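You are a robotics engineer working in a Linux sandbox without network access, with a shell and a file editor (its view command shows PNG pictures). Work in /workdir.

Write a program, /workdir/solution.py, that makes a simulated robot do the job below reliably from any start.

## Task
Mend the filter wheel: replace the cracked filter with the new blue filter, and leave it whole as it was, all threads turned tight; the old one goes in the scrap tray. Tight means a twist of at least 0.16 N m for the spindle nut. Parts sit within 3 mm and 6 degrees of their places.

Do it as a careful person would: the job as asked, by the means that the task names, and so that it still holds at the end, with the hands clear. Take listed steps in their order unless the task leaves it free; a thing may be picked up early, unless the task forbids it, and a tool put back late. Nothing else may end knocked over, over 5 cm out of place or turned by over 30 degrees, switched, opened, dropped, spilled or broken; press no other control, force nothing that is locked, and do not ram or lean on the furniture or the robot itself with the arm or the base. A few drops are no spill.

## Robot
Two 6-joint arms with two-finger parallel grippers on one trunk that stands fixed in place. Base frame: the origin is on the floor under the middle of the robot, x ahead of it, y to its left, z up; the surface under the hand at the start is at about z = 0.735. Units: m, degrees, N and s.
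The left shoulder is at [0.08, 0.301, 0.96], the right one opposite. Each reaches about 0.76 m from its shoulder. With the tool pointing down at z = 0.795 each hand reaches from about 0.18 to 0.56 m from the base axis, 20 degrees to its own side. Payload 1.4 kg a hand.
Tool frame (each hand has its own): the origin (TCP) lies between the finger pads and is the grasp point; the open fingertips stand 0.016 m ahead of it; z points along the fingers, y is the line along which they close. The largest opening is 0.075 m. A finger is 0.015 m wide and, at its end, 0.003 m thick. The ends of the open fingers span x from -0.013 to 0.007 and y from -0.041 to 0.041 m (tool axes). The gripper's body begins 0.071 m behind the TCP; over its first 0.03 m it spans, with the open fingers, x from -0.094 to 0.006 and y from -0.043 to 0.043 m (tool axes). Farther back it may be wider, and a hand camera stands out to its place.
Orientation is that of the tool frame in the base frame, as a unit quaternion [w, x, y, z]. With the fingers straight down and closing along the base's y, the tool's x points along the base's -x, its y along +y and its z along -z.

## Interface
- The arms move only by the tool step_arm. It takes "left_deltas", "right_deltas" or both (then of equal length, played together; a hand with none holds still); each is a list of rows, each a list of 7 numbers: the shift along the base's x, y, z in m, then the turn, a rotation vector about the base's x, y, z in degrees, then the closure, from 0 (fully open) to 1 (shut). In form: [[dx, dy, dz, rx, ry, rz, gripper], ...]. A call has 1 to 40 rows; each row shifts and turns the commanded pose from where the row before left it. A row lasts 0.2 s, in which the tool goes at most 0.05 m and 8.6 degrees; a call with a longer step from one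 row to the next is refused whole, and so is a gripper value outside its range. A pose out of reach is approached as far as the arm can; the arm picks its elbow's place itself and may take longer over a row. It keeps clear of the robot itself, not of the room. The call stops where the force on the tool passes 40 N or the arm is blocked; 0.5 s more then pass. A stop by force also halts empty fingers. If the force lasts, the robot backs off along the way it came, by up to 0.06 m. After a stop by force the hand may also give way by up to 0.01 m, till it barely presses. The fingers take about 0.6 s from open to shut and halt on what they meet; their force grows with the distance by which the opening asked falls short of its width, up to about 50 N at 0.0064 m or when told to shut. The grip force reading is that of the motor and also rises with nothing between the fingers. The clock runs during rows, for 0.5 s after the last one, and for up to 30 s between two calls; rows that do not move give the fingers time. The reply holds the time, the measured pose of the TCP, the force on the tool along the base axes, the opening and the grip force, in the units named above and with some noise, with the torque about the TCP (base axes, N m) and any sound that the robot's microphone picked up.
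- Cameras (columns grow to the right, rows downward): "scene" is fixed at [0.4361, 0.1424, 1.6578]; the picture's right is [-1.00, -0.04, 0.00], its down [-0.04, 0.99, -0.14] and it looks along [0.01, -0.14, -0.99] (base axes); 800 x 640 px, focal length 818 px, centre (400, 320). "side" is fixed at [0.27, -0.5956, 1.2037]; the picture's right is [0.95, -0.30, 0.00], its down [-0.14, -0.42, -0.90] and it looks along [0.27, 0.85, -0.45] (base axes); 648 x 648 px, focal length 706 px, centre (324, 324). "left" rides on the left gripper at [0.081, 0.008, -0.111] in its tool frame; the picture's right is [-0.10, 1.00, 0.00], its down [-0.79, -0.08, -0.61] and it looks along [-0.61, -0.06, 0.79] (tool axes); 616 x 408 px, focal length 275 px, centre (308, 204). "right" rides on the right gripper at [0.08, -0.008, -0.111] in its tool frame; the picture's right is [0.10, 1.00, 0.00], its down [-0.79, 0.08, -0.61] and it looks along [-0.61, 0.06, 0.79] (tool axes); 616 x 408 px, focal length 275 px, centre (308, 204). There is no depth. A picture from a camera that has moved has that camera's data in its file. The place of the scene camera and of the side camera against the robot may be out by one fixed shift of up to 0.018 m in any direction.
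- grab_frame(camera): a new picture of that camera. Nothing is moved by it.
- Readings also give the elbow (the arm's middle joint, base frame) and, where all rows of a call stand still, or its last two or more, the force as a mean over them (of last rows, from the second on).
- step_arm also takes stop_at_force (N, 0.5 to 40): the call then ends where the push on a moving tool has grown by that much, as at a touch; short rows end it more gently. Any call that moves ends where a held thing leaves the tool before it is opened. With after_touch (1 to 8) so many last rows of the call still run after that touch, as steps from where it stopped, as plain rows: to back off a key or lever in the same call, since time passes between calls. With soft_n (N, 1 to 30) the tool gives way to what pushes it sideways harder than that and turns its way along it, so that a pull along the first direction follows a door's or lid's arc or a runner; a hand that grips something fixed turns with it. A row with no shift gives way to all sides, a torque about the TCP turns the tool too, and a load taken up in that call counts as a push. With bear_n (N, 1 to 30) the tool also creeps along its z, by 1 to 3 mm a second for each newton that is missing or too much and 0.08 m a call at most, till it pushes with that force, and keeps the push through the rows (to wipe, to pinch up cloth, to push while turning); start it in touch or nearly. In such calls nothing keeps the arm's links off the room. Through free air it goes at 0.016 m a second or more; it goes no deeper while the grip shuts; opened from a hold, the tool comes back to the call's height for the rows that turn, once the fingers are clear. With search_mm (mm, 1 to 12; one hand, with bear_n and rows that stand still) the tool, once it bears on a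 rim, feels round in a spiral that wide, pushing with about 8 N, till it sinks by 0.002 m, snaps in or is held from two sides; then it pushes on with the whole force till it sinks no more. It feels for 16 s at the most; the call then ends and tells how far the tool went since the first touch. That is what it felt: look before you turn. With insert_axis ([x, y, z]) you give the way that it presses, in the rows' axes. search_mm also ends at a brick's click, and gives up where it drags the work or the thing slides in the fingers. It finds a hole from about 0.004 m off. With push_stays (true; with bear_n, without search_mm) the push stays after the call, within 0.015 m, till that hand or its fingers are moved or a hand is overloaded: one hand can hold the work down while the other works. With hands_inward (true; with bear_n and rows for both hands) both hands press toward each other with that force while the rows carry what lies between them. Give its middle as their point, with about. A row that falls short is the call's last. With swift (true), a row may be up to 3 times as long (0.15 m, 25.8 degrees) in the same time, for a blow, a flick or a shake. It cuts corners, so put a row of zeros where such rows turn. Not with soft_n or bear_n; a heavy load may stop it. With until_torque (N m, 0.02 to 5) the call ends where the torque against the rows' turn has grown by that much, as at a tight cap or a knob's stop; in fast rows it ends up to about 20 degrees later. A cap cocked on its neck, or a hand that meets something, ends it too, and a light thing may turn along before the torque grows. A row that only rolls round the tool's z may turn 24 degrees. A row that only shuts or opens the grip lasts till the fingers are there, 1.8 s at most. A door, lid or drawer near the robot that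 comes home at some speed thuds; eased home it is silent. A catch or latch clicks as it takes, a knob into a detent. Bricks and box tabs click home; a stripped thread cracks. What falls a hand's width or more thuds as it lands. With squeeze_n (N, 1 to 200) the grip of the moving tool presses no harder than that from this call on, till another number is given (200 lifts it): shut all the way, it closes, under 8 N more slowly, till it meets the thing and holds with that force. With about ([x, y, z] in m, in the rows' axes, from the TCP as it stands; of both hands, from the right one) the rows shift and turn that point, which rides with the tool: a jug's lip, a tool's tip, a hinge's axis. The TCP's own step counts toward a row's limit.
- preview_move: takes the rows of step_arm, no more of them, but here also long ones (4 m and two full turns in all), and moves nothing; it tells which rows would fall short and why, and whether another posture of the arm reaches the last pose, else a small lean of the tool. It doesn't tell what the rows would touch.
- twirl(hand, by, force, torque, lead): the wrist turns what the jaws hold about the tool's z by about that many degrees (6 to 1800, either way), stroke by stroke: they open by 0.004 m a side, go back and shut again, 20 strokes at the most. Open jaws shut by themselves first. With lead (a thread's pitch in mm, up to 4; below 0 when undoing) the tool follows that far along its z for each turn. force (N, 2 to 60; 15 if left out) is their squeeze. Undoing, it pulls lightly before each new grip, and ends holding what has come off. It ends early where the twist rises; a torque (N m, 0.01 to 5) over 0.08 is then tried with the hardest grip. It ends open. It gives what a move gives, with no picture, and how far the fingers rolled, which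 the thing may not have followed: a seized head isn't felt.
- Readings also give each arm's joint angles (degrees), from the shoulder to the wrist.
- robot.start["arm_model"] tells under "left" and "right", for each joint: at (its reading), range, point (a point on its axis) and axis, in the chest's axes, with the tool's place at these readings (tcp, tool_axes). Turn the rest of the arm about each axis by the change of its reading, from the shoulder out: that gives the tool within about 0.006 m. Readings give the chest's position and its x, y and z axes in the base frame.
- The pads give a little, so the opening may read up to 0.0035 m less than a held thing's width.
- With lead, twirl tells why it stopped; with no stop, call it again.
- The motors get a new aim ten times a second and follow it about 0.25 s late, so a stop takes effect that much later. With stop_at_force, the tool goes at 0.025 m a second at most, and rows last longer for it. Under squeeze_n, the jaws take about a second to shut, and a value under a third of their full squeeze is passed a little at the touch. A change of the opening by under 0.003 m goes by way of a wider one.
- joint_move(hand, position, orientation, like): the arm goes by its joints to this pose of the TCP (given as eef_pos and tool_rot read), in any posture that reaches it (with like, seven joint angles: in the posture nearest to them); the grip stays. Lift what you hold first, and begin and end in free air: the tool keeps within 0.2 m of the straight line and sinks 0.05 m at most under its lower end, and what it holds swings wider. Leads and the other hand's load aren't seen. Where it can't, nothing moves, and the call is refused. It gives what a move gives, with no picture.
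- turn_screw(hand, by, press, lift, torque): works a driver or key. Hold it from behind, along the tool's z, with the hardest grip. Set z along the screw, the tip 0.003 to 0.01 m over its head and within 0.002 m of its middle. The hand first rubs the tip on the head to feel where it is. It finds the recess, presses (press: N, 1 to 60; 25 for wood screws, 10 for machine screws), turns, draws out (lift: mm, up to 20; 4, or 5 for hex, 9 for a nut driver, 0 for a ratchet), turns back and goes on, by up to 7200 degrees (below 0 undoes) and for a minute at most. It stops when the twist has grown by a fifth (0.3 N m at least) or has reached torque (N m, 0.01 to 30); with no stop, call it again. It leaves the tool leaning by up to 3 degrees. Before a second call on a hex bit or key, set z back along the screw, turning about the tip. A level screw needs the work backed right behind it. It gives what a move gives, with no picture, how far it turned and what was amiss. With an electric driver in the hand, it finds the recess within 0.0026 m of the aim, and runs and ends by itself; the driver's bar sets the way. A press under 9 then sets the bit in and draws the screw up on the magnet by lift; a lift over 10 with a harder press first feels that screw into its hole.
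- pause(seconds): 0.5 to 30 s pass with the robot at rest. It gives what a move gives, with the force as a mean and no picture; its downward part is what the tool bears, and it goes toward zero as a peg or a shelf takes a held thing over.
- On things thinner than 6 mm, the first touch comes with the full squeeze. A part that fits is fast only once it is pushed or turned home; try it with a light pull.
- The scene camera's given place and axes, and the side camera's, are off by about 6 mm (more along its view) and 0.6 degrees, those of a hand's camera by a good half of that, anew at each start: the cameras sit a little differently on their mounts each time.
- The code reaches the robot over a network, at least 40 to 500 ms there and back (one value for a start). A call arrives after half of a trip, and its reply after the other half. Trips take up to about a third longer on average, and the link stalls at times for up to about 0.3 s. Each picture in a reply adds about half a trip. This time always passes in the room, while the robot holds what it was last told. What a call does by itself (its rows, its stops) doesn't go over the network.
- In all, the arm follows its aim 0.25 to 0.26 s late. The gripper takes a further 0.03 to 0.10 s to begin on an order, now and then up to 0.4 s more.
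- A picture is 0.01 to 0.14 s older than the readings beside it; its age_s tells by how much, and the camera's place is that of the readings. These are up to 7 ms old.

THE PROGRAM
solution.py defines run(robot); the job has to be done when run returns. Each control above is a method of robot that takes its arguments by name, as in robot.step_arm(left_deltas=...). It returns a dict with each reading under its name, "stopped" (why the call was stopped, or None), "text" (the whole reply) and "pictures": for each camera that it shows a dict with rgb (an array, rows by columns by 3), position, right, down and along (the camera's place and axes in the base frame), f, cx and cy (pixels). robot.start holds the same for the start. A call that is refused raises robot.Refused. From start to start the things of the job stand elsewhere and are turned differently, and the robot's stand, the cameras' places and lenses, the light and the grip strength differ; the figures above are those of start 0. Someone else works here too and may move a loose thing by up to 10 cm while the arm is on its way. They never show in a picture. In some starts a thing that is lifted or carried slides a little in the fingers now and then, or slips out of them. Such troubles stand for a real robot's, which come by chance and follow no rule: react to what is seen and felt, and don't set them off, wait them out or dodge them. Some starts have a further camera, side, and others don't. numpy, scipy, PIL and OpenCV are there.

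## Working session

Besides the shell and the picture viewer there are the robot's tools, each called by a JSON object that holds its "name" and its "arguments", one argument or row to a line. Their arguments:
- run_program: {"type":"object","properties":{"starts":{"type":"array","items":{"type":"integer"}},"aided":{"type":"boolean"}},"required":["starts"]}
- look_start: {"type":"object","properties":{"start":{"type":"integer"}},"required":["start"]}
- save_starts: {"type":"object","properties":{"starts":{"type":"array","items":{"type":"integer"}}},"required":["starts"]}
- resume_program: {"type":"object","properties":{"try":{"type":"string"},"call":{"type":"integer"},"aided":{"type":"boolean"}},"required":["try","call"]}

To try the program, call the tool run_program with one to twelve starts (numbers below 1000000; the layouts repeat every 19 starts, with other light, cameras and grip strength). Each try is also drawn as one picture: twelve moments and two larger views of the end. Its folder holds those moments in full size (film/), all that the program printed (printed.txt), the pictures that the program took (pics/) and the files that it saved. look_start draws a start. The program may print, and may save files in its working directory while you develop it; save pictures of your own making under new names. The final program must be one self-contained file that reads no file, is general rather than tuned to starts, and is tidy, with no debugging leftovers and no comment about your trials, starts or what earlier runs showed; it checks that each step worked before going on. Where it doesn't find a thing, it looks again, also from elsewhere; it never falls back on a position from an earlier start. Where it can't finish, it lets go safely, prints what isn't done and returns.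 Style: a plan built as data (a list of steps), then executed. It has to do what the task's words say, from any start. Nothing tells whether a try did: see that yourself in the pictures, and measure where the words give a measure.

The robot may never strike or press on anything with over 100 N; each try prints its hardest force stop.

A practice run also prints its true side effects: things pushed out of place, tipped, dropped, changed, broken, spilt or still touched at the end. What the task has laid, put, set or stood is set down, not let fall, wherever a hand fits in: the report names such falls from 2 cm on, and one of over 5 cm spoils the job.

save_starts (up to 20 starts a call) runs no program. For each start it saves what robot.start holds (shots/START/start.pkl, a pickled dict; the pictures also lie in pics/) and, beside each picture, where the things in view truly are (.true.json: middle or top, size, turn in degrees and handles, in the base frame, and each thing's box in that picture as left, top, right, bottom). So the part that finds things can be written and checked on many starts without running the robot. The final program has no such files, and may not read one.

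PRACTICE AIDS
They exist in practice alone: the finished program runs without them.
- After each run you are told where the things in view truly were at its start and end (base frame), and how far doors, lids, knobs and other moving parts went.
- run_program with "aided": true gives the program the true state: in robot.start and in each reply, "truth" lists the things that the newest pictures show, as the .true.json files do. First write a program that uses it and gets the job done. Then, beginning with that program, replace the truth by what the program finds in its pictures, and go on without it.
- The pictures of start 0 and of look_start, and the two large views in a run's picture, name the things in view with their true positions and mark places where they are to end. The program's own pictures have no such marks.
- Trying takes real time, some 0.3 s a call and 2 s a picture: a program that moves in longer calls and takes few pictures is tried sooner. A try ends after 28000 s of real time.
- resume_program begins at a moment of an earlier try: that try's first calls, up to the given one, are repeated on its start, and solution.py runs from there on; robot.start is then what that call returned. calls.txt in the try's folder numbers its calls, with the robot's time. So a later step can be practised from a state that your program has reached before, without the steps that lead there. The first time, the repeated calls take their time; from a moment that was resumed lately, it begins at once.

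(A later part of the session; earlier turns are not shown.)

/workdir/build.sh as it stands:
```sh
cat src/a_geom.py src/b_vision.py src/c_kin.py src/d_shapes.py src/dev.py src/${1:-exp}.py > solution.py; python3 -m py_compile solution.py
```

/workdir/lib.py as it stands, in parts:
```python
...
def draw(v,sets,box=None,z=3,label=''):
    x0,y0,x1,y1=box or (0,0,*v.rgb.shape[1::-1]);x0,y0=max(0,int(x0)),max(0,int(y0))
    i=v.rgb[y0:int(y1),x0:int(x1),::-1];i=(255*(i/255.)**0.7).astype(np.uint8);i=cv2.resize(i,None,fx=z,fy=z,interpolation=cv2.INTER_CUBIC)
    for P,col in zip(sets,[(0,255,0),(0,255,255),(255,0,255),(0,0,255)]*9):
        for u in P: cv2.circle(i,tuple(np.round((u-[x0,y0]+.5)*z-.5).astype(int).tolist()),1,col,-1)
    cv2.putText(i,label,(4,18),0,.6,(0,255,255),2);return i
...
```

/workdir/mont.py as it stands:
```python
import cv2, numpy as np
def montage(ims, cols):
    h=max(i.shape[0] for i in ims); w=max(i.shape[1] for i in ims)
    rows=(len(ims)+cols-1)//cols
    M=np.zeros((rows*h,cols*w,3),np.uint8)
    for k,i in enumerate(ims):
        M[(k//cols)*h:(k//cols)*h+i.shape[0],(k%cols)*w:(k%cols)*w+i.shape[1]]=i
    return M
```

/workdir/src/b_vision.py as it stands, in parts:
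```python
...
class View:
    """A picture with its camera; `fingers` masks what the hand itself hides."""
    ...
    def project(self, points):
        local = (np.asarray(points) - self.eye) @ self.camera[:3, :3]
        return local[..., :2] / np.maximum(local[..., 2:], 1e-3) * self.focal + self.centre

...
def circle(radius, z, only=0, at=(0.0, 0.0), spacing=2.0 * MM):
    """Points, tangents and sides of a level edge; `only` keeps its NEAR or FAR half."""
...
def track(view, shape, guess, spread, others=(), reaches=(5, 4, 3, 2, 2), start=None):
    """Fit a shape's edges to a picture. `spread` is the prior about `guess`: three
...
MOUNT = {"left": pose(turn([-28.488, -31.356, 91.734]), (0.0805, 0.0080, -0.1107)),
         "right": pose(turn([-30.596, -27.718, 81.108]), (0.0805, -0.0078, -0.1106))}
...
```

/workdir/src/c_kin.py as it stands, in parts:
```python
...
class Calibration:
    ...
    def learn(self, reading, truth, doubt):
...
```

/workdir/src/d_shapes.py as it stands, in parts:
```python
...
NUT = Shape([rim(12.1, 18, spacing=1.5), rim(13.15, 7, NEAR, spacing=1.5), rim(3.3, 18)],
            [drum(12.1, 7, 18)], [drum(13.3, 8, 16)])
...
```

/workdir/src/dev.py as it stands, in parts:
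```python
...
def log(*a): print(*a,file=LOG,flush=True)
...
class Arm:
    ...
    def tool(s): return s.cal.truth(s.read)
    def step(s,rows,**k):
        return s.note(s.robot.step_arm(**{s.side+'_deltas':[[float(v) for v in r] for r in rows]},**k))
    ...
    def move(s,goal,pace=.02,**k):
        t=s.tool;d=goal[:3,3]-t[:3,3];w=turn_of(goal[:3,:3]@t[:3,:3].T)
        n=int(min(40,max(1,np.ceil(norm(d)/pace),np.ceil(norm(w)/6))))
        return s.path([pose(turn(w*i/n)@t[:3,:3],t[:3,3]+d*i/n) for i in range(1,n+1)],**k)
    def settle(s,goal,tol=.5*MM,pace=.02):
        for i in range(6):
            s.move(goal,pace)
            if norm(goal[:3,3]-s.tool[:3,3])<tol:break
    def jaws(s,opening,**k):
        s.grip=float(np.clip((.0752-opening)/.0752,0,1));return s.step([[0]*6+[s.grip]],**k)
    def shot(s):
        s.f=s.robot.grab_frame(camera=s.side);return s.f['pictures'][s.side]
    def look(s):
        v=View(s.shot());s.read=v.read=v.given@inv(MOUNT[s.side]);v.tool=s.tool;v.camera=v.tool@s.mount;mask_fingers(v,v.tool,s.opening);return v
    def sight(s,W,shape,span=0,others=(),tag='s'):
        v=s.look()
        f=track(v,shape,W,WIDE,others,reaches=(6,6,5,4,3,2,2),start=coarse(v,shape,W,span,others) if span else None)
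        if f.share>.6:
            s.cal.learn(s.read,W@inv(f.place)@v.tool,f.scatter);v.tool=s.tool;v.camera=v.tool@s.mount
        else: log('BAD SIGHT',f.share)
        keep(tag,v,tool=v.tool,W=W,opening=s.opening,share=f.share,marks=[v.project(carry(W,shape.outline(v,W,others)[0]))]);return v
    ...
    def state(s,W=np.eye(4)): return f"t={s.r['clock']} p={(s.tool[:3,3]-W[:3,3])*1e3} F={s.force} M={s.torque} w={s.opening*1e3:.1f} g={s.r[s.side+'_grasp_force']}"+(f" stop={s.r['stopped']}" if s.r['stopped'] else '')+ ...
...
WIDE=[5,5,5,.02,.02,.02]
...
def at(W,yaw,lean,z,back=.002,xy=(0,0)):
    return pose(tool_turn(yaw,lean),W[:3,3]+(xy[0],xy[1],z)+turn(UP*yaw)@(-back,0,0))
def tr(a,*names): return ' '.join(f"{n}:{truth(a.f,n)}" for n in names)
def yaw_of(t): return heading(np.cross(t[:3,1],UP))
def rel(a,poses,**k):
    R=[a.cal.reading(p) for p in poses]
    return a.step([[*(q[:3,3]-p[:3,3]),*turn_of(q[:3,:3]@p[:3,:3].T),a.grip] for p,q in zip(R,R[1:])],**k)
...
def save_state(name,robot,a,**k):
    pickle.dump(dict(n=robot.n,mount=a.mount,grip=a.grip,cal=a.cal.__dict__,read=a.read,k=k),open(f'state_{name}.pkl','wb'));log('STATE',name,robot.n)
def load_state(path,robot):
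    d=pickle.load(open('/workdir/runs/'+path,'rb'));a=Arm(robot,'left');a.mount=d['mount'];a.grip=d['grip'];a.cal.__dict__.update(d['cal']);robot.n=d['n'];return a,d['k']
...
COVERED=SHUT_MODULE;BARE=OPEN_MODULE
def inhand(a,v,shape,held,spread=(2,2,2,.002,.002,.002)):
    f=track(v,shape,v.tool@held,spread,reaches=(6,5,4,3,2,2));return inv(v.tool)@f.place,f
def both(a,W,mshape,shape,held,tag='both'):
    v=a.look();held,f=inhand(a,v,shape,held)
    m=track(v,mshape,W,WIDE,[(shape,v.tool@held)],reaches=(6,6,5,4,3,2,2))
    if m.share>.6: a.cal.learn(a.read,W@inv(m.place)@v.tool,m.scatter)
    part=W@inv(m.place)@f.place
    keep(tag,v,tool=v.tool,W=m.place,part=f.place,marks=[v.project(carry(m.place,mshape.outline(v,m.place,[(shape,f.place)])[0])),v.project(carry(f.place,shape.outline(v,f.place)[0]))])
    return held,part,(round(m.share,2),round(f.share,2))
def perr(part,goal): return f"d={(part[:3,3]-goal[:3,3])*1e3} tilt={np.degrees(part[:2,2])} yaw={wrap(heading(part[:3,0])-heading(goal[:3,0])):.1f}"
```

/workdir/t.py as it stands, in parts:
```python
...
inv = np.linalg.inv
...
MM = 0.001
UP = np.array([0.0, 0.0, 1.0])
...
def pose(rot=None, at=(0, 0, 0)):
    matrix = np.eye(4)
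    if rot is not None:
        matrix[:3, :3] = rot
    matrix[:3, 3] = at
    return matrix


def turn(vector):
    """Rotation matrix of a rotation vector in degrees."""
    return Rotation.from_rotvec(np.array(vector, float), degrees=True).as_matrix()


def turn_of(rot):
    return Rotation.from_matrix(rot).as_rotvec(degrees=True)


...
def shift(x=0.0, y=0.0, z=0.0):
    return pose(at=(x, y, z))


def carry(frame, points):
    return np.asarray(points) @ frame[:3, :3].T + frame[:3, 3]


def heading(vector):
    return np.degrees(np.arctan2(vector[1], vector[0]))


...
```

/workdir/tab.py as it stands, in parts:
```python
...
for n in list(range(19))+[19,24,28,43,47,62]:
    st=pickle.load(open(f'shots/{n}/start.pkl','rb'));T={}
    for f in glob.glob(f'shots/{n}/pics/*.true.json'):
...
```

```bash
cd /workdir && cut -c1-170 runs/013_start0/log.txt | sed 's/np.float64//g'
```

```text
high d=[ 2.29  1.17 38.53] tilt=[ 0.11 -2.04] yaw=0.3 ((0.88), (0.83)) cracked filter:[]
high d=[ 2.95  1.05 37.92] tilt=[ 0.   -3.44] yaw=0.2 ((0.88), (0.83)) cracked filter:[]
OFF (0, 0)
  hover d=[-1.45 -0.27 12.77] tilt=[0.89 0.58] yaw=0.1 ((0.85), (0.95))
  hover d=[-0.18  0.91  9.89] tilt=[0.65 2.04] yaw=0.2 ((0.86), (0.93))
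  hover d=[ 0.02 -0.28  8.82] tilt=[0.25 0.51] yaw=0.1 ((0.82), (0.95))
  down t=681.2 p=[-5.76 -0.8  60.65] F=[-1.7  1.2  2.9] M=[-0.1  -0.01  0.  ] w=24.2 g=7.8
  at d=[ 2.14 -0.89 -3.08] tilt=[7.02 0.42] yaw=-0.1 ((0.8), (0.69)) cracked filter:[]
OFF (1, 0)
  hover d=[-0.99 -0.07 11.55] tilt=[-2.47 -0.74] yaw=-0.2 ((0.81), (0.88))
  hover d=[-0.03 -0.98 10.63] tilt=[-1.58 -1.17] yaw=0.1 ((0.83), (0.88))
  hover d=[ 1.14 -0.13  9.79] tilt=[-0.27  0.86] yaw=-0.1 ((0.83), (1.0))
  hover d=[0.53 1.42 9.72] tilt=[-0.16  1.03] yaw=0.0 ((0.85), (0.95))
  down t=692.0 p=[-5.31  0.08 60.03] F=[ 1.  -0.3  4.9] M=[ 0.02  0.01 -0.04] w=24.2 g=7.9
  at d=[ 3.03 -1.23 -3.2 ] tilt=[3.75 0.8 ] yaw=0.2 ((0.79), (0.67)) cracked filter:[]
OFF (0, -1.5)
  hover d=[-1.85  0.07 10.82] tilt=[-0.6  -0.68] yaw=0.1 ((0.83), (0.84))
  hover d=[ 0.27 -1.38 11.33] tilt=[-0.42 -0.82] yaw=-0.3 ((0.81), (0.93))
  hover d=[ 0.3  -0.02  9.9 ] tilt=[-0.31  0.53] yaw=0.1 ((0.82), (0.88))
  down t=701.8 p=[-5.8  -1.05 60.78] F=[-1.   0.4  0.4] M=[ 0.05  0.   -0.01] w=23.7 g=8.1 stop=stopped in row 13 (le
  at d=[ 1.88 -1.1  -1.72] tilt=[4.35 0.67] yaw=0.1 ((0.82), (0.74)) cracked filter:[]
OFF (-2, 0)
  hover d=[-9.99  1.15 16.32] tilt=[-3.01  0.96] yaw=-0.0 ((0.78), (0.69))
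  hover d=[ 9.47 -1.45  6.36] tilt=[ 1.98 -1.36] yaw=0.1 ((0.81), (0.88))
  hover d=[-5.53  0.57 11.14] tilt=[-1.89 -0.66] yaw=-0.1 ((0.76), (0.52))
  hover d=[ 4.71 -1.72  8.  ] tilt=[0.03 0.2 ] yaw=-0.0 ((0.82), (0.88))
  down t=713.6 p=[-6.83 -0.03 60.04] F=[ 1.5 -0.7  3. ] M=[0.06 0.06 0.02] w=23.7 g=7.6
  at d=[ 2.9  -1.13 -2.92] tilt=[ 5.13 -0.62] yaw=0.2 ((0.77), (0.82)) cracked filter:[([0.444, 0.205, 0.776], -95.0, 2)]
OFF (0, 2.5)
  hover d=[-0.39 -0.96 10.85] tilt=[-1.7   0.85] yaw=-0.4 ((0.78), (0.88))
  hover d=[ 1.24  0.18 11.3 ] tilt=[-2.37  3.24] yaw=0.1 ((0.81), (0.81))
  hover d=[ 1.74  1.66 10.07] tilt=[-0.16  1.44] yaw=0.1 ((0.84), (0.88))
  hover d=[0.62 0.21 9.36] tilt=[-0.91  0.88] yaw=-0.0 ((0.81), (0.95))
  down t=723.6 p=[-7.63  0.68 66.15] F=[0.3 0.4 1.6] M=[0.04 0.   0.  ] w=23.7 g=7.5 stop=stopped in row 9 (left hand
  at d=[-1.16  2.16  3.96] tilt=[-0.45 -0.84] yaw=0.1 ((0.83), (0.79)) cracked filter:[]
OFF (3, 0)
  hover d=[-0.24 -0.1  12.11] tilt=[ 1.16 -1.2 ] yaw=0.2 ((0.84), (0.86))
  down t=731.5 p=[-5.54  0.39 60.08] F=[ 0.3 -0.8  2.1] M=[0.04 0.01 0.  ] w=23.7 g=7.8
  at d=[ 1.91 -0.64 -0.98] tilt=[ 3.24 -0.17] yaw=-0.0 ((0.77), (0.64)) cracked filter:[([0.445, 0.205, 0.776], -95.0, 2)]
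STATE tested 592
```

```bash
cd /workdir && cat > ortho.py <<'EOF'
from lib import *
ims=[]
for n in list(range(19)):
    st=pickle.load(open(f'shots/{n}/start.pkl','rb'));v=View(st['pictures']['scene'])
    X,Y=np.meshgrid(np.arange(.95,.1,-.0025),np.arange(.6,-.4,-.0025),indexing='ij')
    U=v.project(np.dstack([X,Y,np.full_like(X,.735)])).astype(np.float32)
    i=cv2.remap(v.rgb,U[...,0],U[...,1],cv2.INTER_LINEAR)[...,::-1].copy()
    for y in(.3,-.3): cv2.circle(i,(int((.6-y)/.0025),int((.95-.06)/.0025)),int(.65/.0025),(0,255,0),1)
    cv2.putText(i,str(n),(4,22),0,.8,(0,255,255),2);ims.append(i)
cv2.imwrite('v/a.png',montage(ims,5))
EOF
python3 ortho.py
```

```text
(no output)
```

View /workdir/v/a.png

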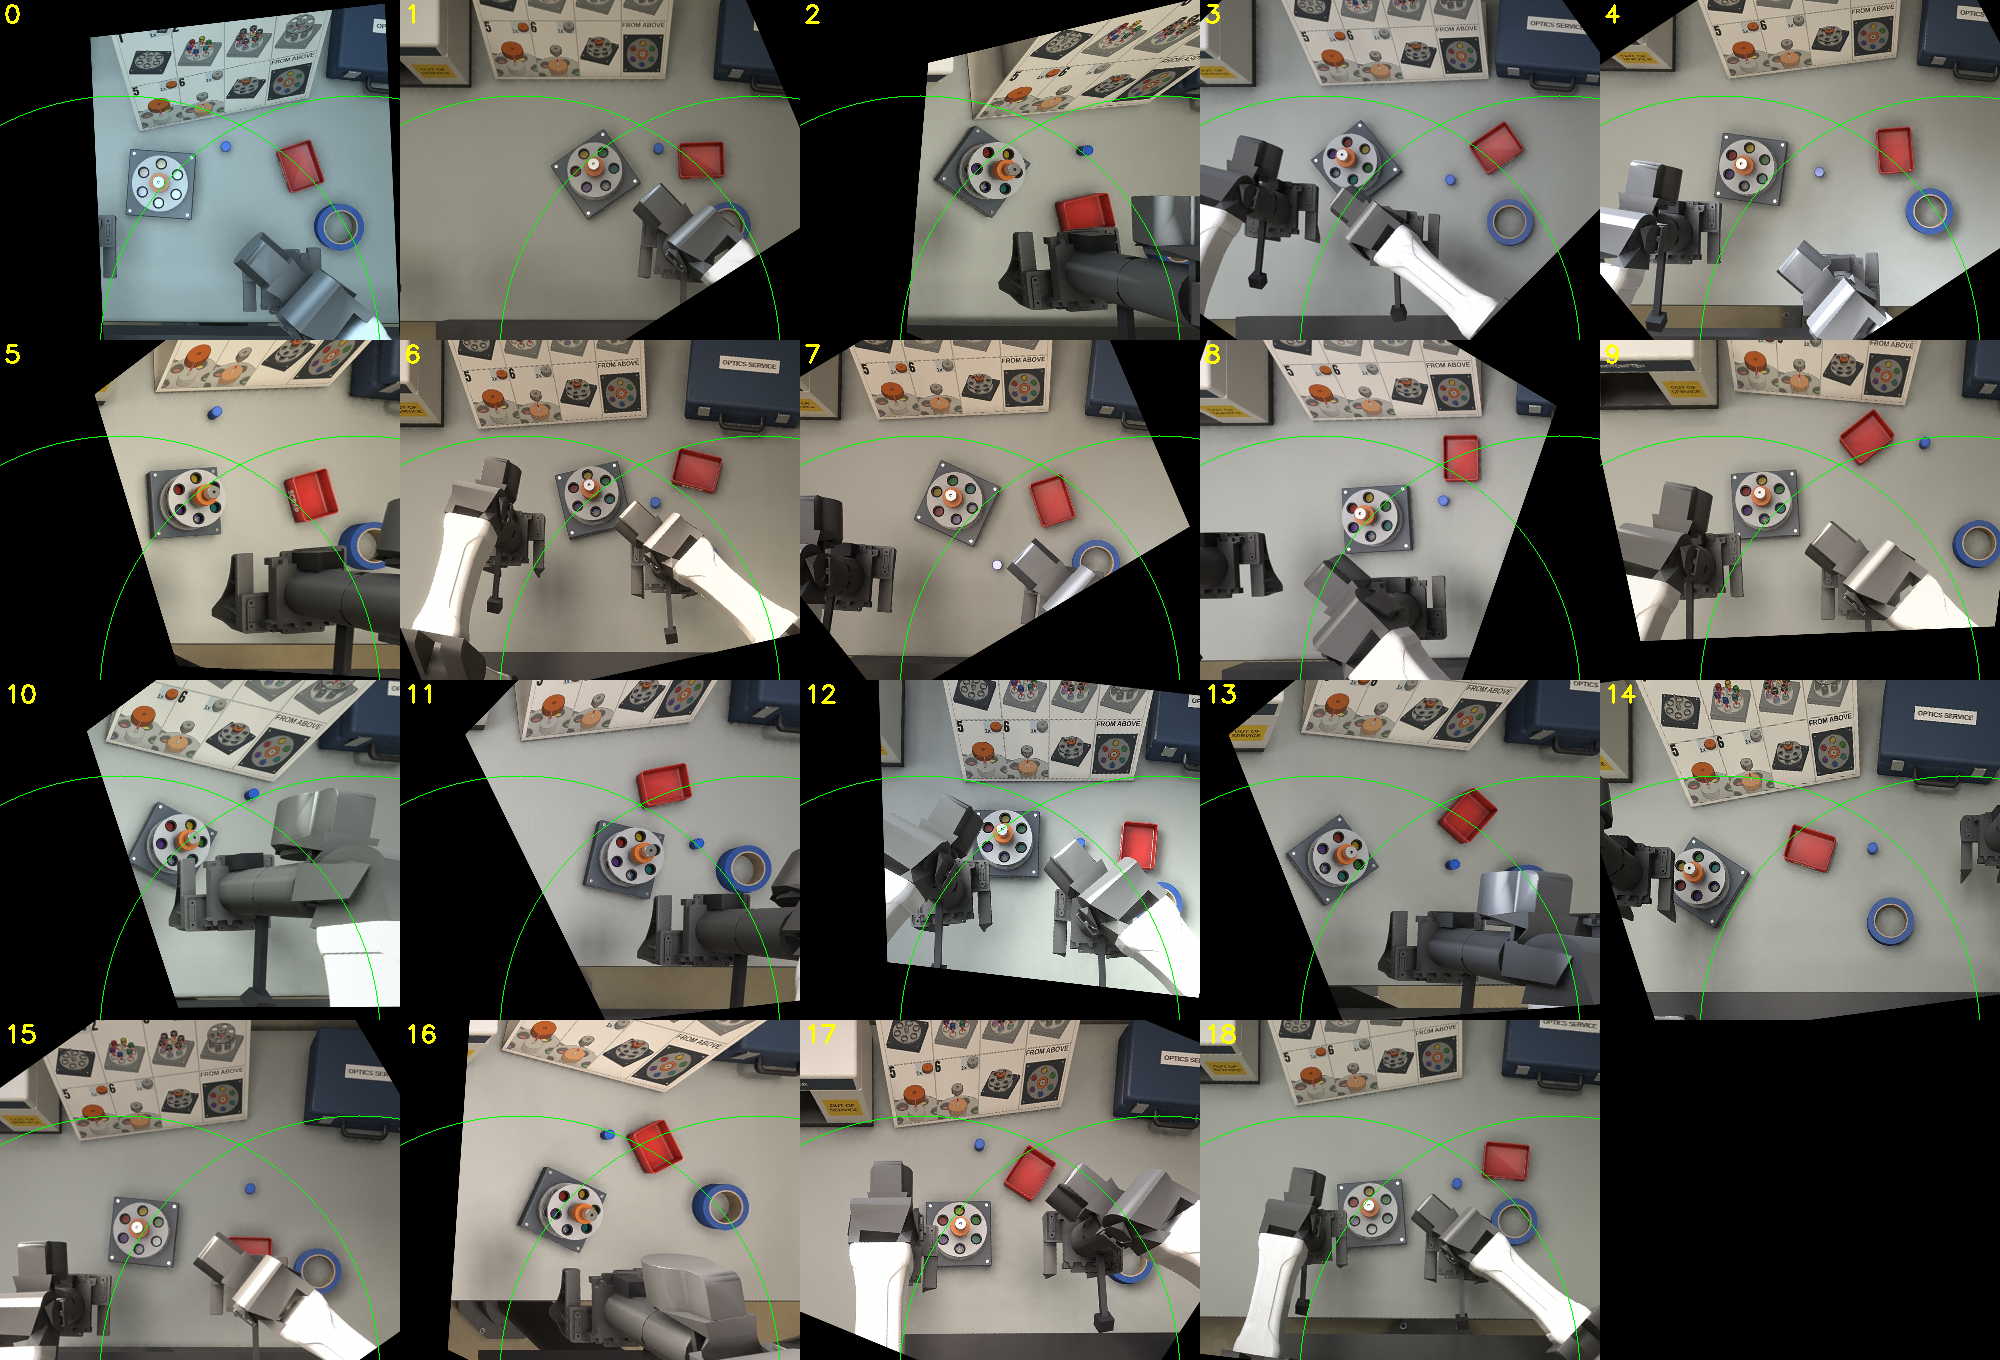

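```bash
cd /workdir && cat > src/exp.py <<'EOF'
def go(robot):
    a,k=load_state('008_start0/state_off.pkl',robot);W=k['W'];h=heading(W[:3,3]-(.06,.3,0));L=15
    t=a.tool
    rel(a,[shift(z=z)@t for z in np.linspace(0,.03,7)])
    held=inv(a.tool)@pose(None,a.tool[:3,3]+turn(UP*(h+60))@(.002,0,-.022))
    held,part,sh=both(a,W,COVERED,NUT,held);log('high',perr(part,W),sh)
    G=W@shift(z=.103);G[:3,:3]=part[:3,:3];G[:3,:3]=turn(UP*heading(part[:3,0]))
    def see():
        v=a.look();m=track(v,COVERED,W,WIDE,[(NUT,v.tool@held)],reaches=(6,6,5,4,3,2,2))
        a.cal.learn(a.read,W@inv(m.place)@v.tool,m.scatter);return W@inv(m.place)@v.tool@held
    for z in(.02,.014,.009,.005,.002):
        a.move(G@shift(z=z)@inv(held),.003);p=see();log('servo',perr(p,G))
    for i in range(3):
        a.move(G@shift(z=-.010)@inv(held),.001,stop_at_force=6);p=see();log('down',perr(p,W),a.state(W)[:100],tr(a,'spindle nut'))
        if p[2,3]-W[2,3]<.0975:break
    z=.096
    for i in range(24):
        if i:
            a.settle(at(W,h+60,L,z+.020),tol=.001);v=a.sight(W,COVERED)
            f=track(v,NUT,W@shift(z=z),[.1,.1,.1,.0003,.0003,.003]);z=f.place[2,3]-W[2,3]
            log(i,'nut',round(f.share,2),(f.place[:3,3]-W[:3,3])*1e3,tr(a,'spindle nut'))
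            save_state(f'n{i}',robot,a,W=W,z=z)
            a.jaws(0,squeeze_n=30)
        if z<.0908 :break
        rel(a,[at(W,h+y,L,z+.020-.0005*(60-y)/120) for y in np.linspace(60,-60,17)],until_torque=.2);log('  turn',a.state(W)[:130],yaw_of(a.tool)-h)
        a.jaws(.04)
        rel(a,[at(W,h+y,L,z+.020) for y in np.linspace(yaw_of(a.tool)-h,60,17)])
    save_state('near',robot,a,W=W,z=z)
EOF
sh build.sh
```

```text
(no output)
```

{"name": "resume_program", "arguments": {
  "try": "runs/008_start0",
  "call": 370,
  "aided": true
}}

```text
start 0: the program ran to its end; ended at 878 s after 173 calls; force stops 0; side effects: none; picture: runs/014_start0/film.png
truly, at the start (base frame, m): filter module middle [0.49, 0.202, 0.786], turned -94.0 degrees; blue filter middle [0.583, 0.045, 0.744], turned -150.0 degrees; baffle ring middle [0.445, 0.205, 0.786], turned -94.0 degrees; teal filter middle [0.465, 0.165, 0.776], turned -94.0 degrees; baffle ring middle [0.465, 0.165, 0.786], turned -94.0 degrees; green filter middle [0.51, 0.162, 0.776], turned -94.0 degrees; baffle ring middle [0.51, 0.162, 0.786], turned -94.0 degrees; yellow filter middle [0.535, 0.199, 0.776], turned -94.0 degrees; baffle ring middle [0.535, 0.199, 0.786], turned -94.0 degrees; red filter middle [0.515, 0.239, 0.776], turned -94.0 degrees; baffle ring middle [0.515, 0.239, 0.786], turned -94.0 degrees; purple filter middle [0.47, 0.242, 0.776], turned -94.0 degrees; baffle ring middle [0.47, 0.242, 0.786], turned -94.0 degrees; wheel cover middle [0.49, 0.202, 0.801], turned -94.0 degrees; belt pulley middle [0.49, 0.202, 0.818], turned -94.0 degrees; spindle nut middle [0.49, 0.202, 0.834], turned -94.0 degrees
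truly, at the end (base frame, m): filter module middle [0.49, 0.202, 0.786], turned -94.0 degrees; blue filter middle [0.583, 0.045, 0.744], turned -150.0 degrees; baffle ring middle [0.445, 0.205, 0.786], turned -94.0 degrees; teal filter middle [0.465, 0.165, 0.776], turned -94.0 degrees; baffle ring middle [0.465, 0.165, 0.786], turned -94.0 degrees; green filter middle [0.509, 0.162, 0.776], turned -94.0 degrees; baffle ring middle [0.509, 0.162, 0.786], turned -94.0 degrees; yellow filter middle [0.535, 0.199, 0.776], turned -94.0 degrees; baffle ring middle [0.534, 0.199, 0.786], turned -94.0 degrees; purple filter middle [0.47, 0.242, 0.776], turned -94.0 degrees; baffle ring middle [0.47, 0.242, 0.786], turned -94.0 degrees; wheel cover middle [0.49, 0.202, 0.801], turned -94.0 degrees; belt pulley middle [0.49, 0.202, 0.818], turned -94.0 degrees; spindle nut middle [0.498, -0.097, 0.748], turned 85.0 degrees; cracked filter middle [0.445, 0.205, 0.776], turned -94.0 degrees; scrap top [0.539, -0.143, 0.739], turned -158.0 degrees
```

```bash
cd /workdir && R=$(ls -d runs/* | tail -1); echo $R; cut -c1-190 $R/log.txt | sed 's/np.float64//g' | grep -v STATE; tail -1 $R/log.txt
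```

```text
runs/014_start0
high d=[  1.89   0.48 133.64] tilt=[-0.19  0.62] yaw=94.0 ((0.92), (0.89))
servo d=[-1.08  2.57 21.59] tilt=[-0.02 -0.49] yaw=0.3
servo d=[ 0.38  0.13 14.36] tilt=[-0.07 -0.14] yaw=0.2
servo d=[-0.32  0.29  8.46] tilt=[-0.03 -0.13] yaw=0.2
servo d=[-0.22  0.26  3.97] tilt=[ 0.15 -0.21] yaw=-0.1
servo d=[-1.25 -0.71  1.27] tilt=[0.03 0.16] yaw=-0.2
down d=[  0.08  -0.97 102.77] tilt=[-0.3   0.31] yaw=93.8 t=510.7 p=[ -2.51  -3.33 124.78] F=[ 3.2 -0.3  2.5] M=[ 0.09  0.   -0.01] w=24.6 g=29.9 stop=stopped spindle nut:[([0.489, 0.201, 0.
down d=[  0.11  -0.91 102.75] tilt=[-0.26  0.31] yaw=93.8 t=512.1 p=[ -2.47  -3.28 124.77] F=[ 3.4 -0.6  2.1] M=[ 0.04  0.04 -0.02] w=24.6 g=29.7 stop=stopped spindle nut:[([0.489, 0.201, 0.
down d=[  0.02  -0.81 102.65] tilt=[-0.17  0.23] yaw=93.8 t=513.5 p=[ -2.52  -3.21 124.66] F=[-1.4 -0.8  0.1] M=[-0.01 -0.03  0.  ] w=24.6 g=29.4 stop=stopped spindle nut:[([0.489, 0.201, 0.
  turn t=517.7 p=[ -1.02  -0.86 125.06] F=[-1.6  0.7 -0.7] M=[ 0.02 -0.04  0.03] w=24.6 g=30.6 -60.55309722973627
1 nut 0.15 [ 0.01  0.07 94.22] spindle nut:[([0.498, -0.097, 0.748], 85.0, 90)]
  turn t=534.4 p=[ -0.86   0.89 115.67] F=[-7.4  1.3 -0.2] M=[ 0.01 -0.07 -0.02] w=5.0 g=30.2 -59.52959550495807
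2 nut 0.18 [ 0.19 -0.14 93.98] spindle nut:[([0.498, -0.097, 0.748], 85.0, 90)]
  turn t=550.1 p=[ -0.12   2.08 114.17] F=[-6.6  0.7  1. ] M=[-0.07  0.   -0.02] w=5.3 g=29.7 -59.27311326655642
3 nut 0.1 [ 0.19 -0.21 93.53] spindle nut:[([0.498, -0.097, 0.748], 85.0, 90)]
  turn t=565.5 p=[ -0.53   3.39 113.57] F=[ 6.9 -1.4  0.4] M=[ 0.07  0.12 -0.03] w=5.5 g=30.6 -59.49131621639742
4 nut 0.1 [ 0.25 -0.17 93.62] spindle nut:[([0.498, -0.097, 0.748], 85.0, 90)]
  turn t=580.2 p=[ -0.83   3.23 112.16] F=[-4.2  1.   0.5] M=[ 0.09 -0.02  0.04] w=5.2 g=30.9 -59.30830606454599
5 nut 0.14 [ 0.04  0.06 93.2 ] spindle nut:[([0.498, -0.097, 0.748], 85.0, 90)]
  turn t=594.8 p=[ -1.04   0.66 113.5 ] F=[-4.4  0.8  0. ] M=[-0.03  0.03  0.02] w=5.2 g=30.2 -59.55982466171395
6 nut 0.12 [ 0.03  0.02 93.24] spindle nut:[([0.498, -0.097, 0.748], 85.0, 90)]
  turn t=609.4 p=[ -0.9    1.53 112.37] F=[-3.4  0.5  1. ] M=[0.01 0.02 0.04] w=5.5 g=30.8 -59.25204276885164
7 nut 0.15 [ 0.22 -0.19 93.71] spindle nut:[([0.498, -0.097, 0.748], 85.0, 90)]
  turn t=625.8 p=[ -0.18   2.68 113.97] F=[-5.9  0.4 -0.1] M=[ 0.03 -0.05  0.01] w=5.6 g=30.3 -59.77203919770268
8 nut 0.16 [ 0.18 -0.01 93.69] spindle nut:[([0.498, -0.097, 0.748], 85.0, 90)]
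  turn t=642.9 p=[ -0.45   2.73 113.96] F=[-3.8  1.   0.7] M=[-0.04 -0.05  0.03] w=5.2 g=30.2 -59.435926674560136
9 nut 0.08 [ 0.35 -0.19 94.04] spindle nut:[([0.498, -0.097, 0.748], 85.0, 90)]
  turn t=657.6 p=[ -0.57   2.34 113.66] F=[-3.5  1.3  0.7] M=[ 0.08 -0.04  0.07] w=4.9 g=31.0 -59.34955585903343
10 nut 0.14 [ 0.28 -0.22 93.92] spindle nut:[([0.498, -0.097, 0.748], 85.0, 90)]
  turn t=672.4 p=[ -0.49   2.65 113.66] F=[-7.4  0.5  0.5] M=[ 0.01 -0.05  0.07] w=5.2 g=30.9 -59.403218174538836
11 nut 0.11 [ 0.04  0.09 93.48] spindle nut:[([0.498, -0.097, 0.748], 85.0, 90)]
  turn t=687.5 p=[ -0.52   2.13 113.57] F=[-6.   1.   0.7] M=[-0.07  0.    0.  ] w=5.4 g=29.6 -59.61158024255538
12 nut 0.08 [ 0.47 -0.28 94.29] spindle nut:[([0.498, -0.097, 0.748], 85.0, 90)]
  turn t=702.5 p=[ -0.3    2.5  113.57] F=[0.3 0.1 0.6] M=[ 0.02 -0.06  0.02] w=5.4 g=30.5 -59.2194765813739
13 nut 0.15 [ 0.13 -0.03 93.45] spindle nut:[([0.498, -0.097, 0.748], 85.0, 90)]
  turn t=718.8 p=[ -0.66   1.85 114.41] F=[0.1 0.4 1.3] M=[-0.01 -0.02  0.05] w=4.9 g=30.4 -59.40875819459943
14 nut 0.12 [ 0.23 -0.04 93.66] spindle nut:[([0.498, -0.097, 0.748], 85.0, 90)]
  turn t=733.5 p=[ -0.45   1.39 112.74] F=[-3.4  0.1  0.3] M=[ 0.06 -0.02  0.03] w=5.4 g=30.6 -59.4348918106964
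15 nut 0.11 [-0.    0.09 93.6 ] spindle nut:[([0.498, -0.097, 0.748], 85.0, 90)]
  turn t=750.0 p=[ -1.05   2.75 114.02] F=[-3.  -0.7  0.9] M=[ 0.06 -0.03  0.02] w=5.0 g=29.5 -59.52846146899098
16 nut 0.1 [ 0.05  0.11 94.12] spindle nut:[([0.498, -0.097, 0.748], 85.0, 90)]
  turn t=764.7 p=[ -0.3    4.31 113.1 ] F=[-1.7 -0.2 -0.4] M=[ 0.02 -0.03  0.11] w=5.4 g=30.3 -58.927590808963714
17 nut 0.14 [ 0.27 -0.28 93.73] spindle nut:[([0.498, -0.097, 0.748], 85.0, 90)]
  turn t=779.5 p=[ -0.35   2.28 113.54] F=[-3.7  1.   0.5] M=[ 0.02 -0.02 -0.01] w=5.4 g=31.2 -59.259841303471205
18 nut 0.16 [ 0.11  0.06 93.13] spindle nut:[([0.498, -0.097, 0.748], 85.0, 90)]
  turn t=796.2 p=[ -0.6    2.42 113.12] F=[-4.9  0.4 -0.4] M=[0.05 0.01 0.03] w=5.4 g=30.8 -59.630639226124956
19 nut 0.16 [ 0.02  0.18 93.58] spindle nut:[([0.498, -0.097, 0.748], 85.0, 90)]
  turn t=811.0 p=[ -0.65   3.18 112.36] F=[ 6.9 -1.4  0.7] M=[0.03 0.1  0.05] w=5.2 g=29.9 -59.05537827558892
20 nut 0.11 [-0.19  0.26 93.57] spindle nut:[([0.498, -0.097, 0.748], 85.0, 90)]
  turn t=826.5 p=[ -0.8    2.39 112.72] F=[-3.5  1.  -0.3] M=[ 0.04 -0.02  0.01] w=5.1 g=30.8 -59.59534089518486
21 nut 0.14 [ 0.21 -0.07 93.58] spindle nut:[([0.498, -0.097, 0.748], 85.0, 90)]
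  turn t=841.1 p=[ -0.87   2.5  113.  ] F=[-1.4 -0.3  0.1] M=[0.01 0.01 0.04] w=5.5 g=30.5 -59.34009649215503
22 nut 0.15 [ 0.21 -0.18 93.7 ] spindle nut:[([0.498, -0.097, 0.748], 85.0, 90)]
  turn t=855.9 p=[ -1.17   2.92 113.28] F=[-0.1 -0.2  0.2] M=[0.06 0.03 0.04] w=5.1 g=31.0 -59.37335187422575
23 nut 0.12 [-0.09  0.17 94.  ] spindle nut:[([0.498, -0.097, 0.748], 85.0, 90)]
  turn t=872.1 p=[ -0.1    1.23 114.09] F=[ 5.9 -1.1  0.1] M=[-0.05  0.12  0.  ] w=5.2 g=31.2 -59.22049809758035
STATE near 543
```

```bash
cd /workdir && cat > src/exp.py <<'EOF'
def go(robot):
    a,k=load_state('008_start0/state_off.pkl',robot);W=k['W'];h=heading(W[:3,3]-(.06,.3,0));L=15
    t=a.tool
    rel(a,[shift(z=z)@t for z in np.linspace(0,.03,7)])
    held=inv(a.tool)@pose(None,a.tool[:3,3]+turn(UP*(h+60))@(.002,0,-.022))
    held,part,sh=both(a,W,COVERED,NUT,held);log('high',perr(part,W),sh)
    G=W@shift(z=.103);G[:3,:3]=turn(UP*heading(part[:3,0]))
    def see():
        v=a.look();m=track(v,COVERED,W,WIDE,[(NUT,v.tool@held)],reaches=(6,6,5,4,3,2,2));h2,f=inhand(a,v,NUT,held,(.5,.5,.5,.0005,.0005,.0005))
        a.cal.learn(a.read,W@inv(m.place)@v.tool,m.scatter);a.slid=(inv(held)@h2)[:3,3]*1e3;return W@inv(m.place)@v.tool@held
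    for off,sm,bn in[((0,0),2,5),((1,0),2,5),((0,-1),3,5),((-1.5,1),3,8),((0,1.2),3,3),((1.5,1.5),4,5)]:
        g=pose(at=(off[0]*MM,off[1]*MM,0))@G;log('OFF',off,sm,bn)
        for z in(.014,.009,.005,.0015):
            a.move(g@shift(z=z)@inv(held),.003);p=see();log(' servo',perr(p,G)[:24],end='') if 0 else None
        log(' hover',perr(p,G))
        r=a.step([[0]*6+[a.grip]]*3,bear_n=bn,search_mm=sm,insert_axis=[0,0,-1]);p=see();log(' search',perr(p,G)[:24],a.slid,a.state(W)[:330])
        t=a.tool;rel(a,[shift(z=z)@t for z in np.linspace(0,.022,9)]);see()
    save_state('tested',robot,a,W=W,held=held)
EOF
sh build.sh
```

```text
(no output)
```

{"name": "resume_program", "arguments": {
  "try": "runs/008_start0",
  "call": 370,
  "aided": true
}}

```text
start 0: the program ran to its end; ended at 651 s after 74 calls; force stops 0; side effects: fw nut is still touched; picture: runs/015_start0/film.png
truly, at the start (base frame, m): filter module middle [0.49, 0.202, 0.786], turned -94.0 degrees; blue filter middle [0.583, 0.045, 0.744], turned -150.0 degrees; baffle ring middle [0.445, 0.205, 0.786], turned -94.0 degrees; teal filter middle [0.465, 0.165, 0.776], turned -94.0 degrees; baffle ring middle [0.465, 0.165, 0.786], turned -94.0 degrees; green filter middle [0.51, 0.162, 0.776], turned -94.0 degrees; baffle ring middle [0.51, 0.162, 0.786], turned -94.0 degrees; yellow filter middle [0.535, 0.199, 0.776], turned -94.0 degrees; baffle ring middle [0.535, 0.199, 0.786], turned -94.0 degrees; red filter middle [0.515, 0.239, 0.776], turned -94.0 degrees; baffle ring middle [0.515, 0.239, 0.786], turned -94.0 degrees; purple filter middle [0.47, 0.242, 0.776], turned -94.0 degrees; baffle ring middle [0.47, 0.242, 0.786], turned -94.0 degrees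; wheel cover middle [0.49, 0.202, 0.801], turned -94.0 degrees; belt pulley middle [0.49, 0.202, 0.818], turned -94.0 degrees; spindle nut middle [0.49, 0.202, 0.834], turned -94.0 degrees
truly, at the end (base frame, m): filter module middle [0.49, 0.202, 0.786], turned -94.0 degrees; blue filter middle [0.583, 0.045, 0.744], turned -150.0 degrees; baffle ring middle [0.445, 0.205, 0.786], turned -94.0 degrees; teal filter middle [0.465, 0.165, 0.776], turned -94.0 degrees; baffle ring middle [0.465, 0.165, 0.786], turned -94.0 degrees; green filter middle [0.51, 0.162, 0.776], turned -94.0 degrees; baffle ring middle [0.509, 0.162, 0.786], turned -94.0 degrees; yellow filter middle [0.535, 0.199, 0.776], turned -94.0 degrees; baffle ring middle [0.535, 0.199, 0.786], turned -94.0 degrees; baffle ring middle [0.514, 0.239, 0.786], turned -94.0 degrees; purple filter middle [0.47, 0.242, 0.776], turned -94.0 degrees; baffle ring middle [0.47, 0.242, 0.786], turned -94.0 degrees; wheel cover middle [0.49, 0.202, 0.801], turned -94.0 degrees; belt pulley middle [0.49, 0.202, 0.818], turned -94.0 degrees; spindle nut middle [0.493, 0.201, 0.858], turned 152.0 degrees; cracked filter middle [0.445, 0.205, 0.776], turned -94.0 degrees
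```

```bash
cd /workdir && R=$(ls -d runs/* | tail -1); echo $R; cut -c1-390 $R/log.txt | sed 's/np.float64//g'
```

```text
runs/015_start0
high d=[  1.86   0.49 133.69] tilt=[-0.16  0.6 ] yaw=94.0 ((0.92), (0.91))
OFF (0, 0) 2 5
 hover d=[ 0.77 -0.19  0.98] tilt=[-0.14 -0.12] yaw=0.2
 search d=[ 0.69  0.6  -7.66] ti [0.18 0.17 0.47] t=525.7 p=[ -1.88  -2.09 117.31] F=[-4.7  1.8  7.6] M=[-0.15 -0.24  0.03] w=24.6 g=29.7 | the left tool went since the first touch: [0.0, 0.0, -0.0008]
OFF (1, 0) 2 5
 hover d=[ 1.05 -0.05  1.59] tilt=[-0.17  0.02] yaw=-0.3
 search d=[ 0.77  0.55 -8.41] ti [0.24 0.26 1.12] t=552.3 p=[ -1.9   -1.95 116.57] F=[ 2.4 -0.2  7.7] M=[0.1  0.1  0.02] w=24.7 g=29.9 | the left tool went since the first touch: [0.0, 0.0, -0.0008]
OFF (0, -1) 3 5
 hover d=[-0.38 -1.42  0.65] tilt=[-0.06  0.2 ] yaw=0.0
 search d=[-0.57 -0.99 -1.84] ti [0.25 0.25 1.13] t=578.2 p=[ -3.6   -3.07 123.14] F=[-3.2  0.9  6. ] M=[-0.01 -0.07  0.04] w=24.7 g=30.3 | the left tool went since the first touch: [0.0001, 0.0006, 0.0]
OFF (-1.5, 1) 3 8
 hover d=[-1.37  0.54  1.04] tilt=[-0.12 -0.01] yaw=0.2
 search d=[ 0.69  0.47 -8.47] ti [0.27 0.27 1.21] t=593.3 p=[ -1.82  -1.9  116.54] F=[1.6 0.2 2.9] M=[-0.09 -0.12 -0.05] w=24.7 g=30.2 stop=stopped in row 3 (left hand): it sank and bears again, or is held from two sides; the commanded pose is now the measured one | the left tool went since the first touch: [0.0018, 0.0001, -0.0066] | stopped in row 3 (left hand): it sank and b
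OFF (0, 1.2) 3 3
 hover d=[0.08 0.8  1.33] tilt=[-0.03  0.12] yaw=-0.1
 search d=[ 0.92  0.77 -9.52] ti [0.62 0.58 1.82] t=620.8 p=[ -1.8   -1.97 115.42] F=[-4.6  0.8  2.9] M=[ 0.17 -0.24 -0.03] w=24.6 g=30.2 | the left tool went since the first touch: [0.0, 0.0, -0.0012]
OFF (1.5, 1.5) 4 5
 hover d=[0.85 2.45 2.04] tilt=[0.16 0.07] yaw=0.2
 search d=[  0.74   0.89 -11.85] [1.01 0.96 3.61] t=647.7 p=[ -1.57  -1.74 113.16] F=[-5.4  1.3  4.5] M=[-0.03 -0.32  0.05] w=24.7 g=30.1 | the left tool went since the first touch: [0.0002, 0.0002, -0.0024]
STATE tested 444
```

```bash
cd /workdir && cat > src/exp.py <<'EOF'
def go(robot):
    a,k=load_state('008_start0/state_off.pkl',robot);W=k['W'];h=heading(W[:3,3]-(.06,.3,0));L=15
    t=a.tool
    rel(a,[shift(z=z)@t for z in np.linspace(0,.02,7)])
    held=inv(a.tool)@pose(None,a.tool[:3,3]+turn(UP*(h+60))@(.002,0,-.022))
    held,part,sh=both(a,W,COVERED,NUT,held);log('high',perr(part,W),sh)
    held=held@shift(-.00065,-.0006,.0007)
    G=W@shift(z=.103);G[:3,:3]=turn(UP*heading(part[:3,0]))
    def see():
        v=a.look();m=track(v,COVERED,W,WIDE,[(NUT,v.tool@held)],reaches=(6,6,5,4,3,2,2))
        a.cal.learn(a.read,W@inv(m.place)@v.tool,m.scatter);return W@inv(m.place)@v.tool@held
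    for i in range(4):
        for z in(.012,.007,.003):
            a.move(G@shift(z=z)@inv(held),.003);p=see();log('servo',perr(p,G))
        a.move(G@shift(z=-.010)@inv(held),.001,stop_at_force=5);p=see();log('down',perr(p,W),a.state(W)[:100],tr(a,'spindle nut'))
        if p[2,3]-W[2,3]<.099:break
        a.move(G@shift(z=.02)@inv(held),.003)
    else: return
    z=.096
    for i in range(24):
        if i:
            a.settle(at(W,h+60,L,z+.020),tol=.001);v=a.sight(W,COVERED)
            f=track(v,NUT,W@shift(z=z),[.1,.1,.1,.0003,.0003,.003]);z=f.place[2,3]-W[2,3]
            log(i,'nut',round(f.share,2),(f.place[:3,3]-W[:3,3])*1e3,tr(a,'spindle nut'))
            if f.share<.5:break
            save_state(f'n{i}',robot,a,W=W,z=z)
            a.jaws(0,squeeze_n=30)
        rel(a,[at(W,h+y,L,z+.020-.0005*(60-y)/120) for y in np.linspace(60,-60,17)],until_torque=.15);log('  turn',a.state(W)[:100],round(yaw_of(a.tool)-h,1))
        if a.r['stopped'] and z<.0915:break
        a.jaws(.04)
        rel(a,[at(W,h+y,L,z+.020) for y in np.linspace(yaw_of(a.tool)-h,60,17)])
    save_state('near',robot,a,W=W,z=z)
EOF
sh build.sh
```

```text
(no output)
```

{"name": "resume_program", "arguments": {
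  "try": "runs/008_start0",
  "call": 370,
  "aided": true
}}

```text
start 0: the program ran to its end; ended at 535 s after 38 calls; force stops 0; side effects: fw nut is still touched; picture: runs/016_start0/film.png
truly, at the start (base frame, m): filter module middle [0.49, 0.202, 0.786], turned -94.0 degrees; blue filter middle [0.583, 0.045, 0.744], turned -150.0 degrees; baffle ring middle [0.445, 0.205, 0.786], turned -94.0 degrees; teal filter middle [0.465, 0.165, 0.776], turned -94.0 degrees; baffle ring middle [0.465, 0.165, 0.786], turned -94.0 degrees; green filter middle [0.51, 0.162, 0.776], turned -94.0 degrees; baffle ring middle [0.51, 0.162, 0.786], turned -94.0 degrees; yellow filter middle [0.535, 0.199, 0.776], turned -94.0 degrees; baffle ring middle [0.535, 0.199, 0.786], turned -94.0 degrees; red filter middle [0.515, 0.239, 0.776], turned -94.0 degrees; baffle ring middle [0.515, 0.239, 0.786], turned -94.0 degrees; purple filter middle [0.47, 0.242, 0.776], turned -94.0 degrees; baffle ring middle [0.47, 0.242, 0.786], turned -94.0 degrees; wheel cover middle [0.49, 0.202, 0.801], turned -94.0 degrees; belt pulley middle [0.49, 0.202, 0.818], turned -94.0 degrees; spindle nut middle [0.49, 0.202, 0.834], turned -94.0 degrees
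truly, at the end (base frame, m): filter module middle [0.49, 0.202, 0.786], turned -94.0 degrees; blue filter middle [0.583, 0.045, 0.744], turned -150.0 degrees; baffle ring middle [0.445, 0.205, 0.786], turned -94.0 degrees; teal filter middle [0.465, 0.165, 0.776], turned -94.0 degrees; baffle ring middle [0.465, 0.165, 0.786], turned -94.0 degrees; green filter middle [0.51, 0.162, 0.776], turned -94.0 degrees; baffle ring middle [0.509, 0.162, 0.786], turned -94.0 degrees; yellow filter middle [0.535, 0.199, 0.776], turned -94.0 degrees; baffle ring middle [0.535, 0.199, 0.786], turned -94.0 degrees; purple filter middle [0.47, 0.242, 0.776], turned -94.0 degrees; baffle ring middle [0.47, 0.242, 0.786], turned -94.0 degrees; wheel cover middle [0.49, 0.202, 0.801], turned -94.0 degrees; belt pulley middle [0.49, 0.202, 0.818], turned -94.0 degrees; spindle nut middle [0.49, 0.203, 0.866], turned 152.0 degrees; cracked filter middle [0.445, 0.205, 0.776], turned -94.0 degrees; scrap top [0.535, -0.134, 0.739], turned -161.0 degrees
```

```bash
cd /workdir && R=$(ls -d runs/* | tail -1); echo $R; cut -c1-150 $R/log.txt | sed 's/np.float64//g' | grep -v STATE; tail -3 $R/log.txt | grep STATE
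```

```text
runs/016_start0
high d=[  1.06   0.55 123.23] tilt=[-0.04  0.63] yaw=94.0 ((0.93), (0.89))
servo d=[ 0.29  1.71 13.78] tilt=[ 0.03 -0.15] yaw=0.1
servo d=[-0.29  0.38  6.84] tilt=[ 0.14 -0.13] yaw=-0.0
servo d=[-0.17  0.05  3.49] tilt=[ 0.13 -0.13] yaw=-0.0
down d=[ -0.61   0.09 105.19] tilt=[ 0.28 -0.18] yaw=94.0 t=507.0 p=[ -2.25  -1.8  126.41] F=[-0.9  0.2 -0.2] M=[-0.05 -0.01 -0.01] w=24.6 g=29.5 stop
servo d=[ 0.39 -0.43 15.28] tilt=[-0.43 -0.03] yaw=-0.1
servo d=[-1.18 -0.17  5.8 ] tilt=[ 0.23 -0.1 ] yaw=0.1
servo d=[ 0.02 -0.33  4.16] tilt=[ 0.15 -0.09] yaw=0.1
down d=[  0.13   0.36 102.2 ] tilt=[ 0.15 -0.03] yaw=94.2 t=515.7 p=[ -1.55  -1.47 123.42] F=[ 0.2  0.2 -0.8] M=[ 0.03 -0.05  0.03] w=24.6 g=29.5 stop
servo d=[ 0.77  0.31 15.31] tilt=[-0.18  0.26] yaw=0.1
servo d=[-0.71  1.7   6.02] tilt=[ 0.07 -0.13] yaw=0.2
servo d=[0.01 1.34 2.6 ] tilt=[ 0.23 -0.19] yaw=-0.2
down d=[  0.37   0.79 104.12] tilt=[ 0.17 -0.15] yaw=93.8 t=523.7 p=[ -1.32  -1.08 125.34] F=[ 2.1 -1.3 -1.2] M=[ 0.   -0.03 -0.01] w=24.6 g=29.8 stop
servo d=[ 1.51 -1.52 13.31] tilt=[-0.14  0.23] yaw=-0.0
servo d=[ 0.33 -0.95  7.97] tilt=[-0.14  0.22] yaw=-0.0
servo d=[-0.75  0.38  1.94] tilt=[ 0.06 -0.07] yaw=0.1
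down d=[ -0.44   0.38 100.65] tilt=[-0.03 -0.1 ] yaw=94.1 t=532.5 p=[ -2.19  -1.48 121.87] F=[ 2.7 -1.5 -0.9] M=[-0.01  0.03 -0.03] w=24.6 g=30.5 stop
```

```bash
cd /workdir && cat > handfit.py <<'EOF'
from lib import *
def read(st,side):
    q=st[side+'_tool_rot'];return pose(Rotation.from_quat([*q[1:],q[0]]).as_matrix(),st[side+'_eef_pos'])
M=[]
for n in range(19):
    st=pickle.load(open(f'shots/{n}/start.pkl','rb'))
    for s in('left','right'):
        d=inv(MOUNT[s])@inv(read(st,s))@View(st['pictures'][s]).given;M.append([*d[:3,3]*1e3,*turn_of(d[:3,:3]),st['pictures'][s]['f']])
print(np.abs(M).max(0),np.array(M)[:,6].min())
ims=[]
for n,cam,side in[(0,'side','right'),(3,'side','right'),(5,'scene','right'),(6,'scene','right'),(8,'side','left'),(13,'scene','right')]:
    st=pickle.load(open(f'shots/{n}/start.pkl','rb'));v=View(st['pictures'][cam]);T=read(st,side)
    sets=[v.project(carry(T,np.array([(x,0,z) for x in np.arange(-.1,.11,.02) for z in np.arange(-.2,.021,.02)]))),v.project(carry(T,np.array([(0,y,z) for y in np.arange(-.08,.09,.02) for z in np.arange(-.2,.021,.02)]))),v.project(carry(T,[(.0805,0,-.1107),(0,0,0)]))]
    c=v.project(carry(T,(0,0,-.09)));ims.append(draw(v,sets,(c[0]-160,c[1]-160,c[0]+160,c[1]+160),1.9,str(n)))
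cv2.imwrite('v/a.png',montage(ims,3))
EOF
python3 handfit.py
```

```text
[  1.13   0.89   0.81   0.11   0.14   0.14 275.1 ] 275.1
```

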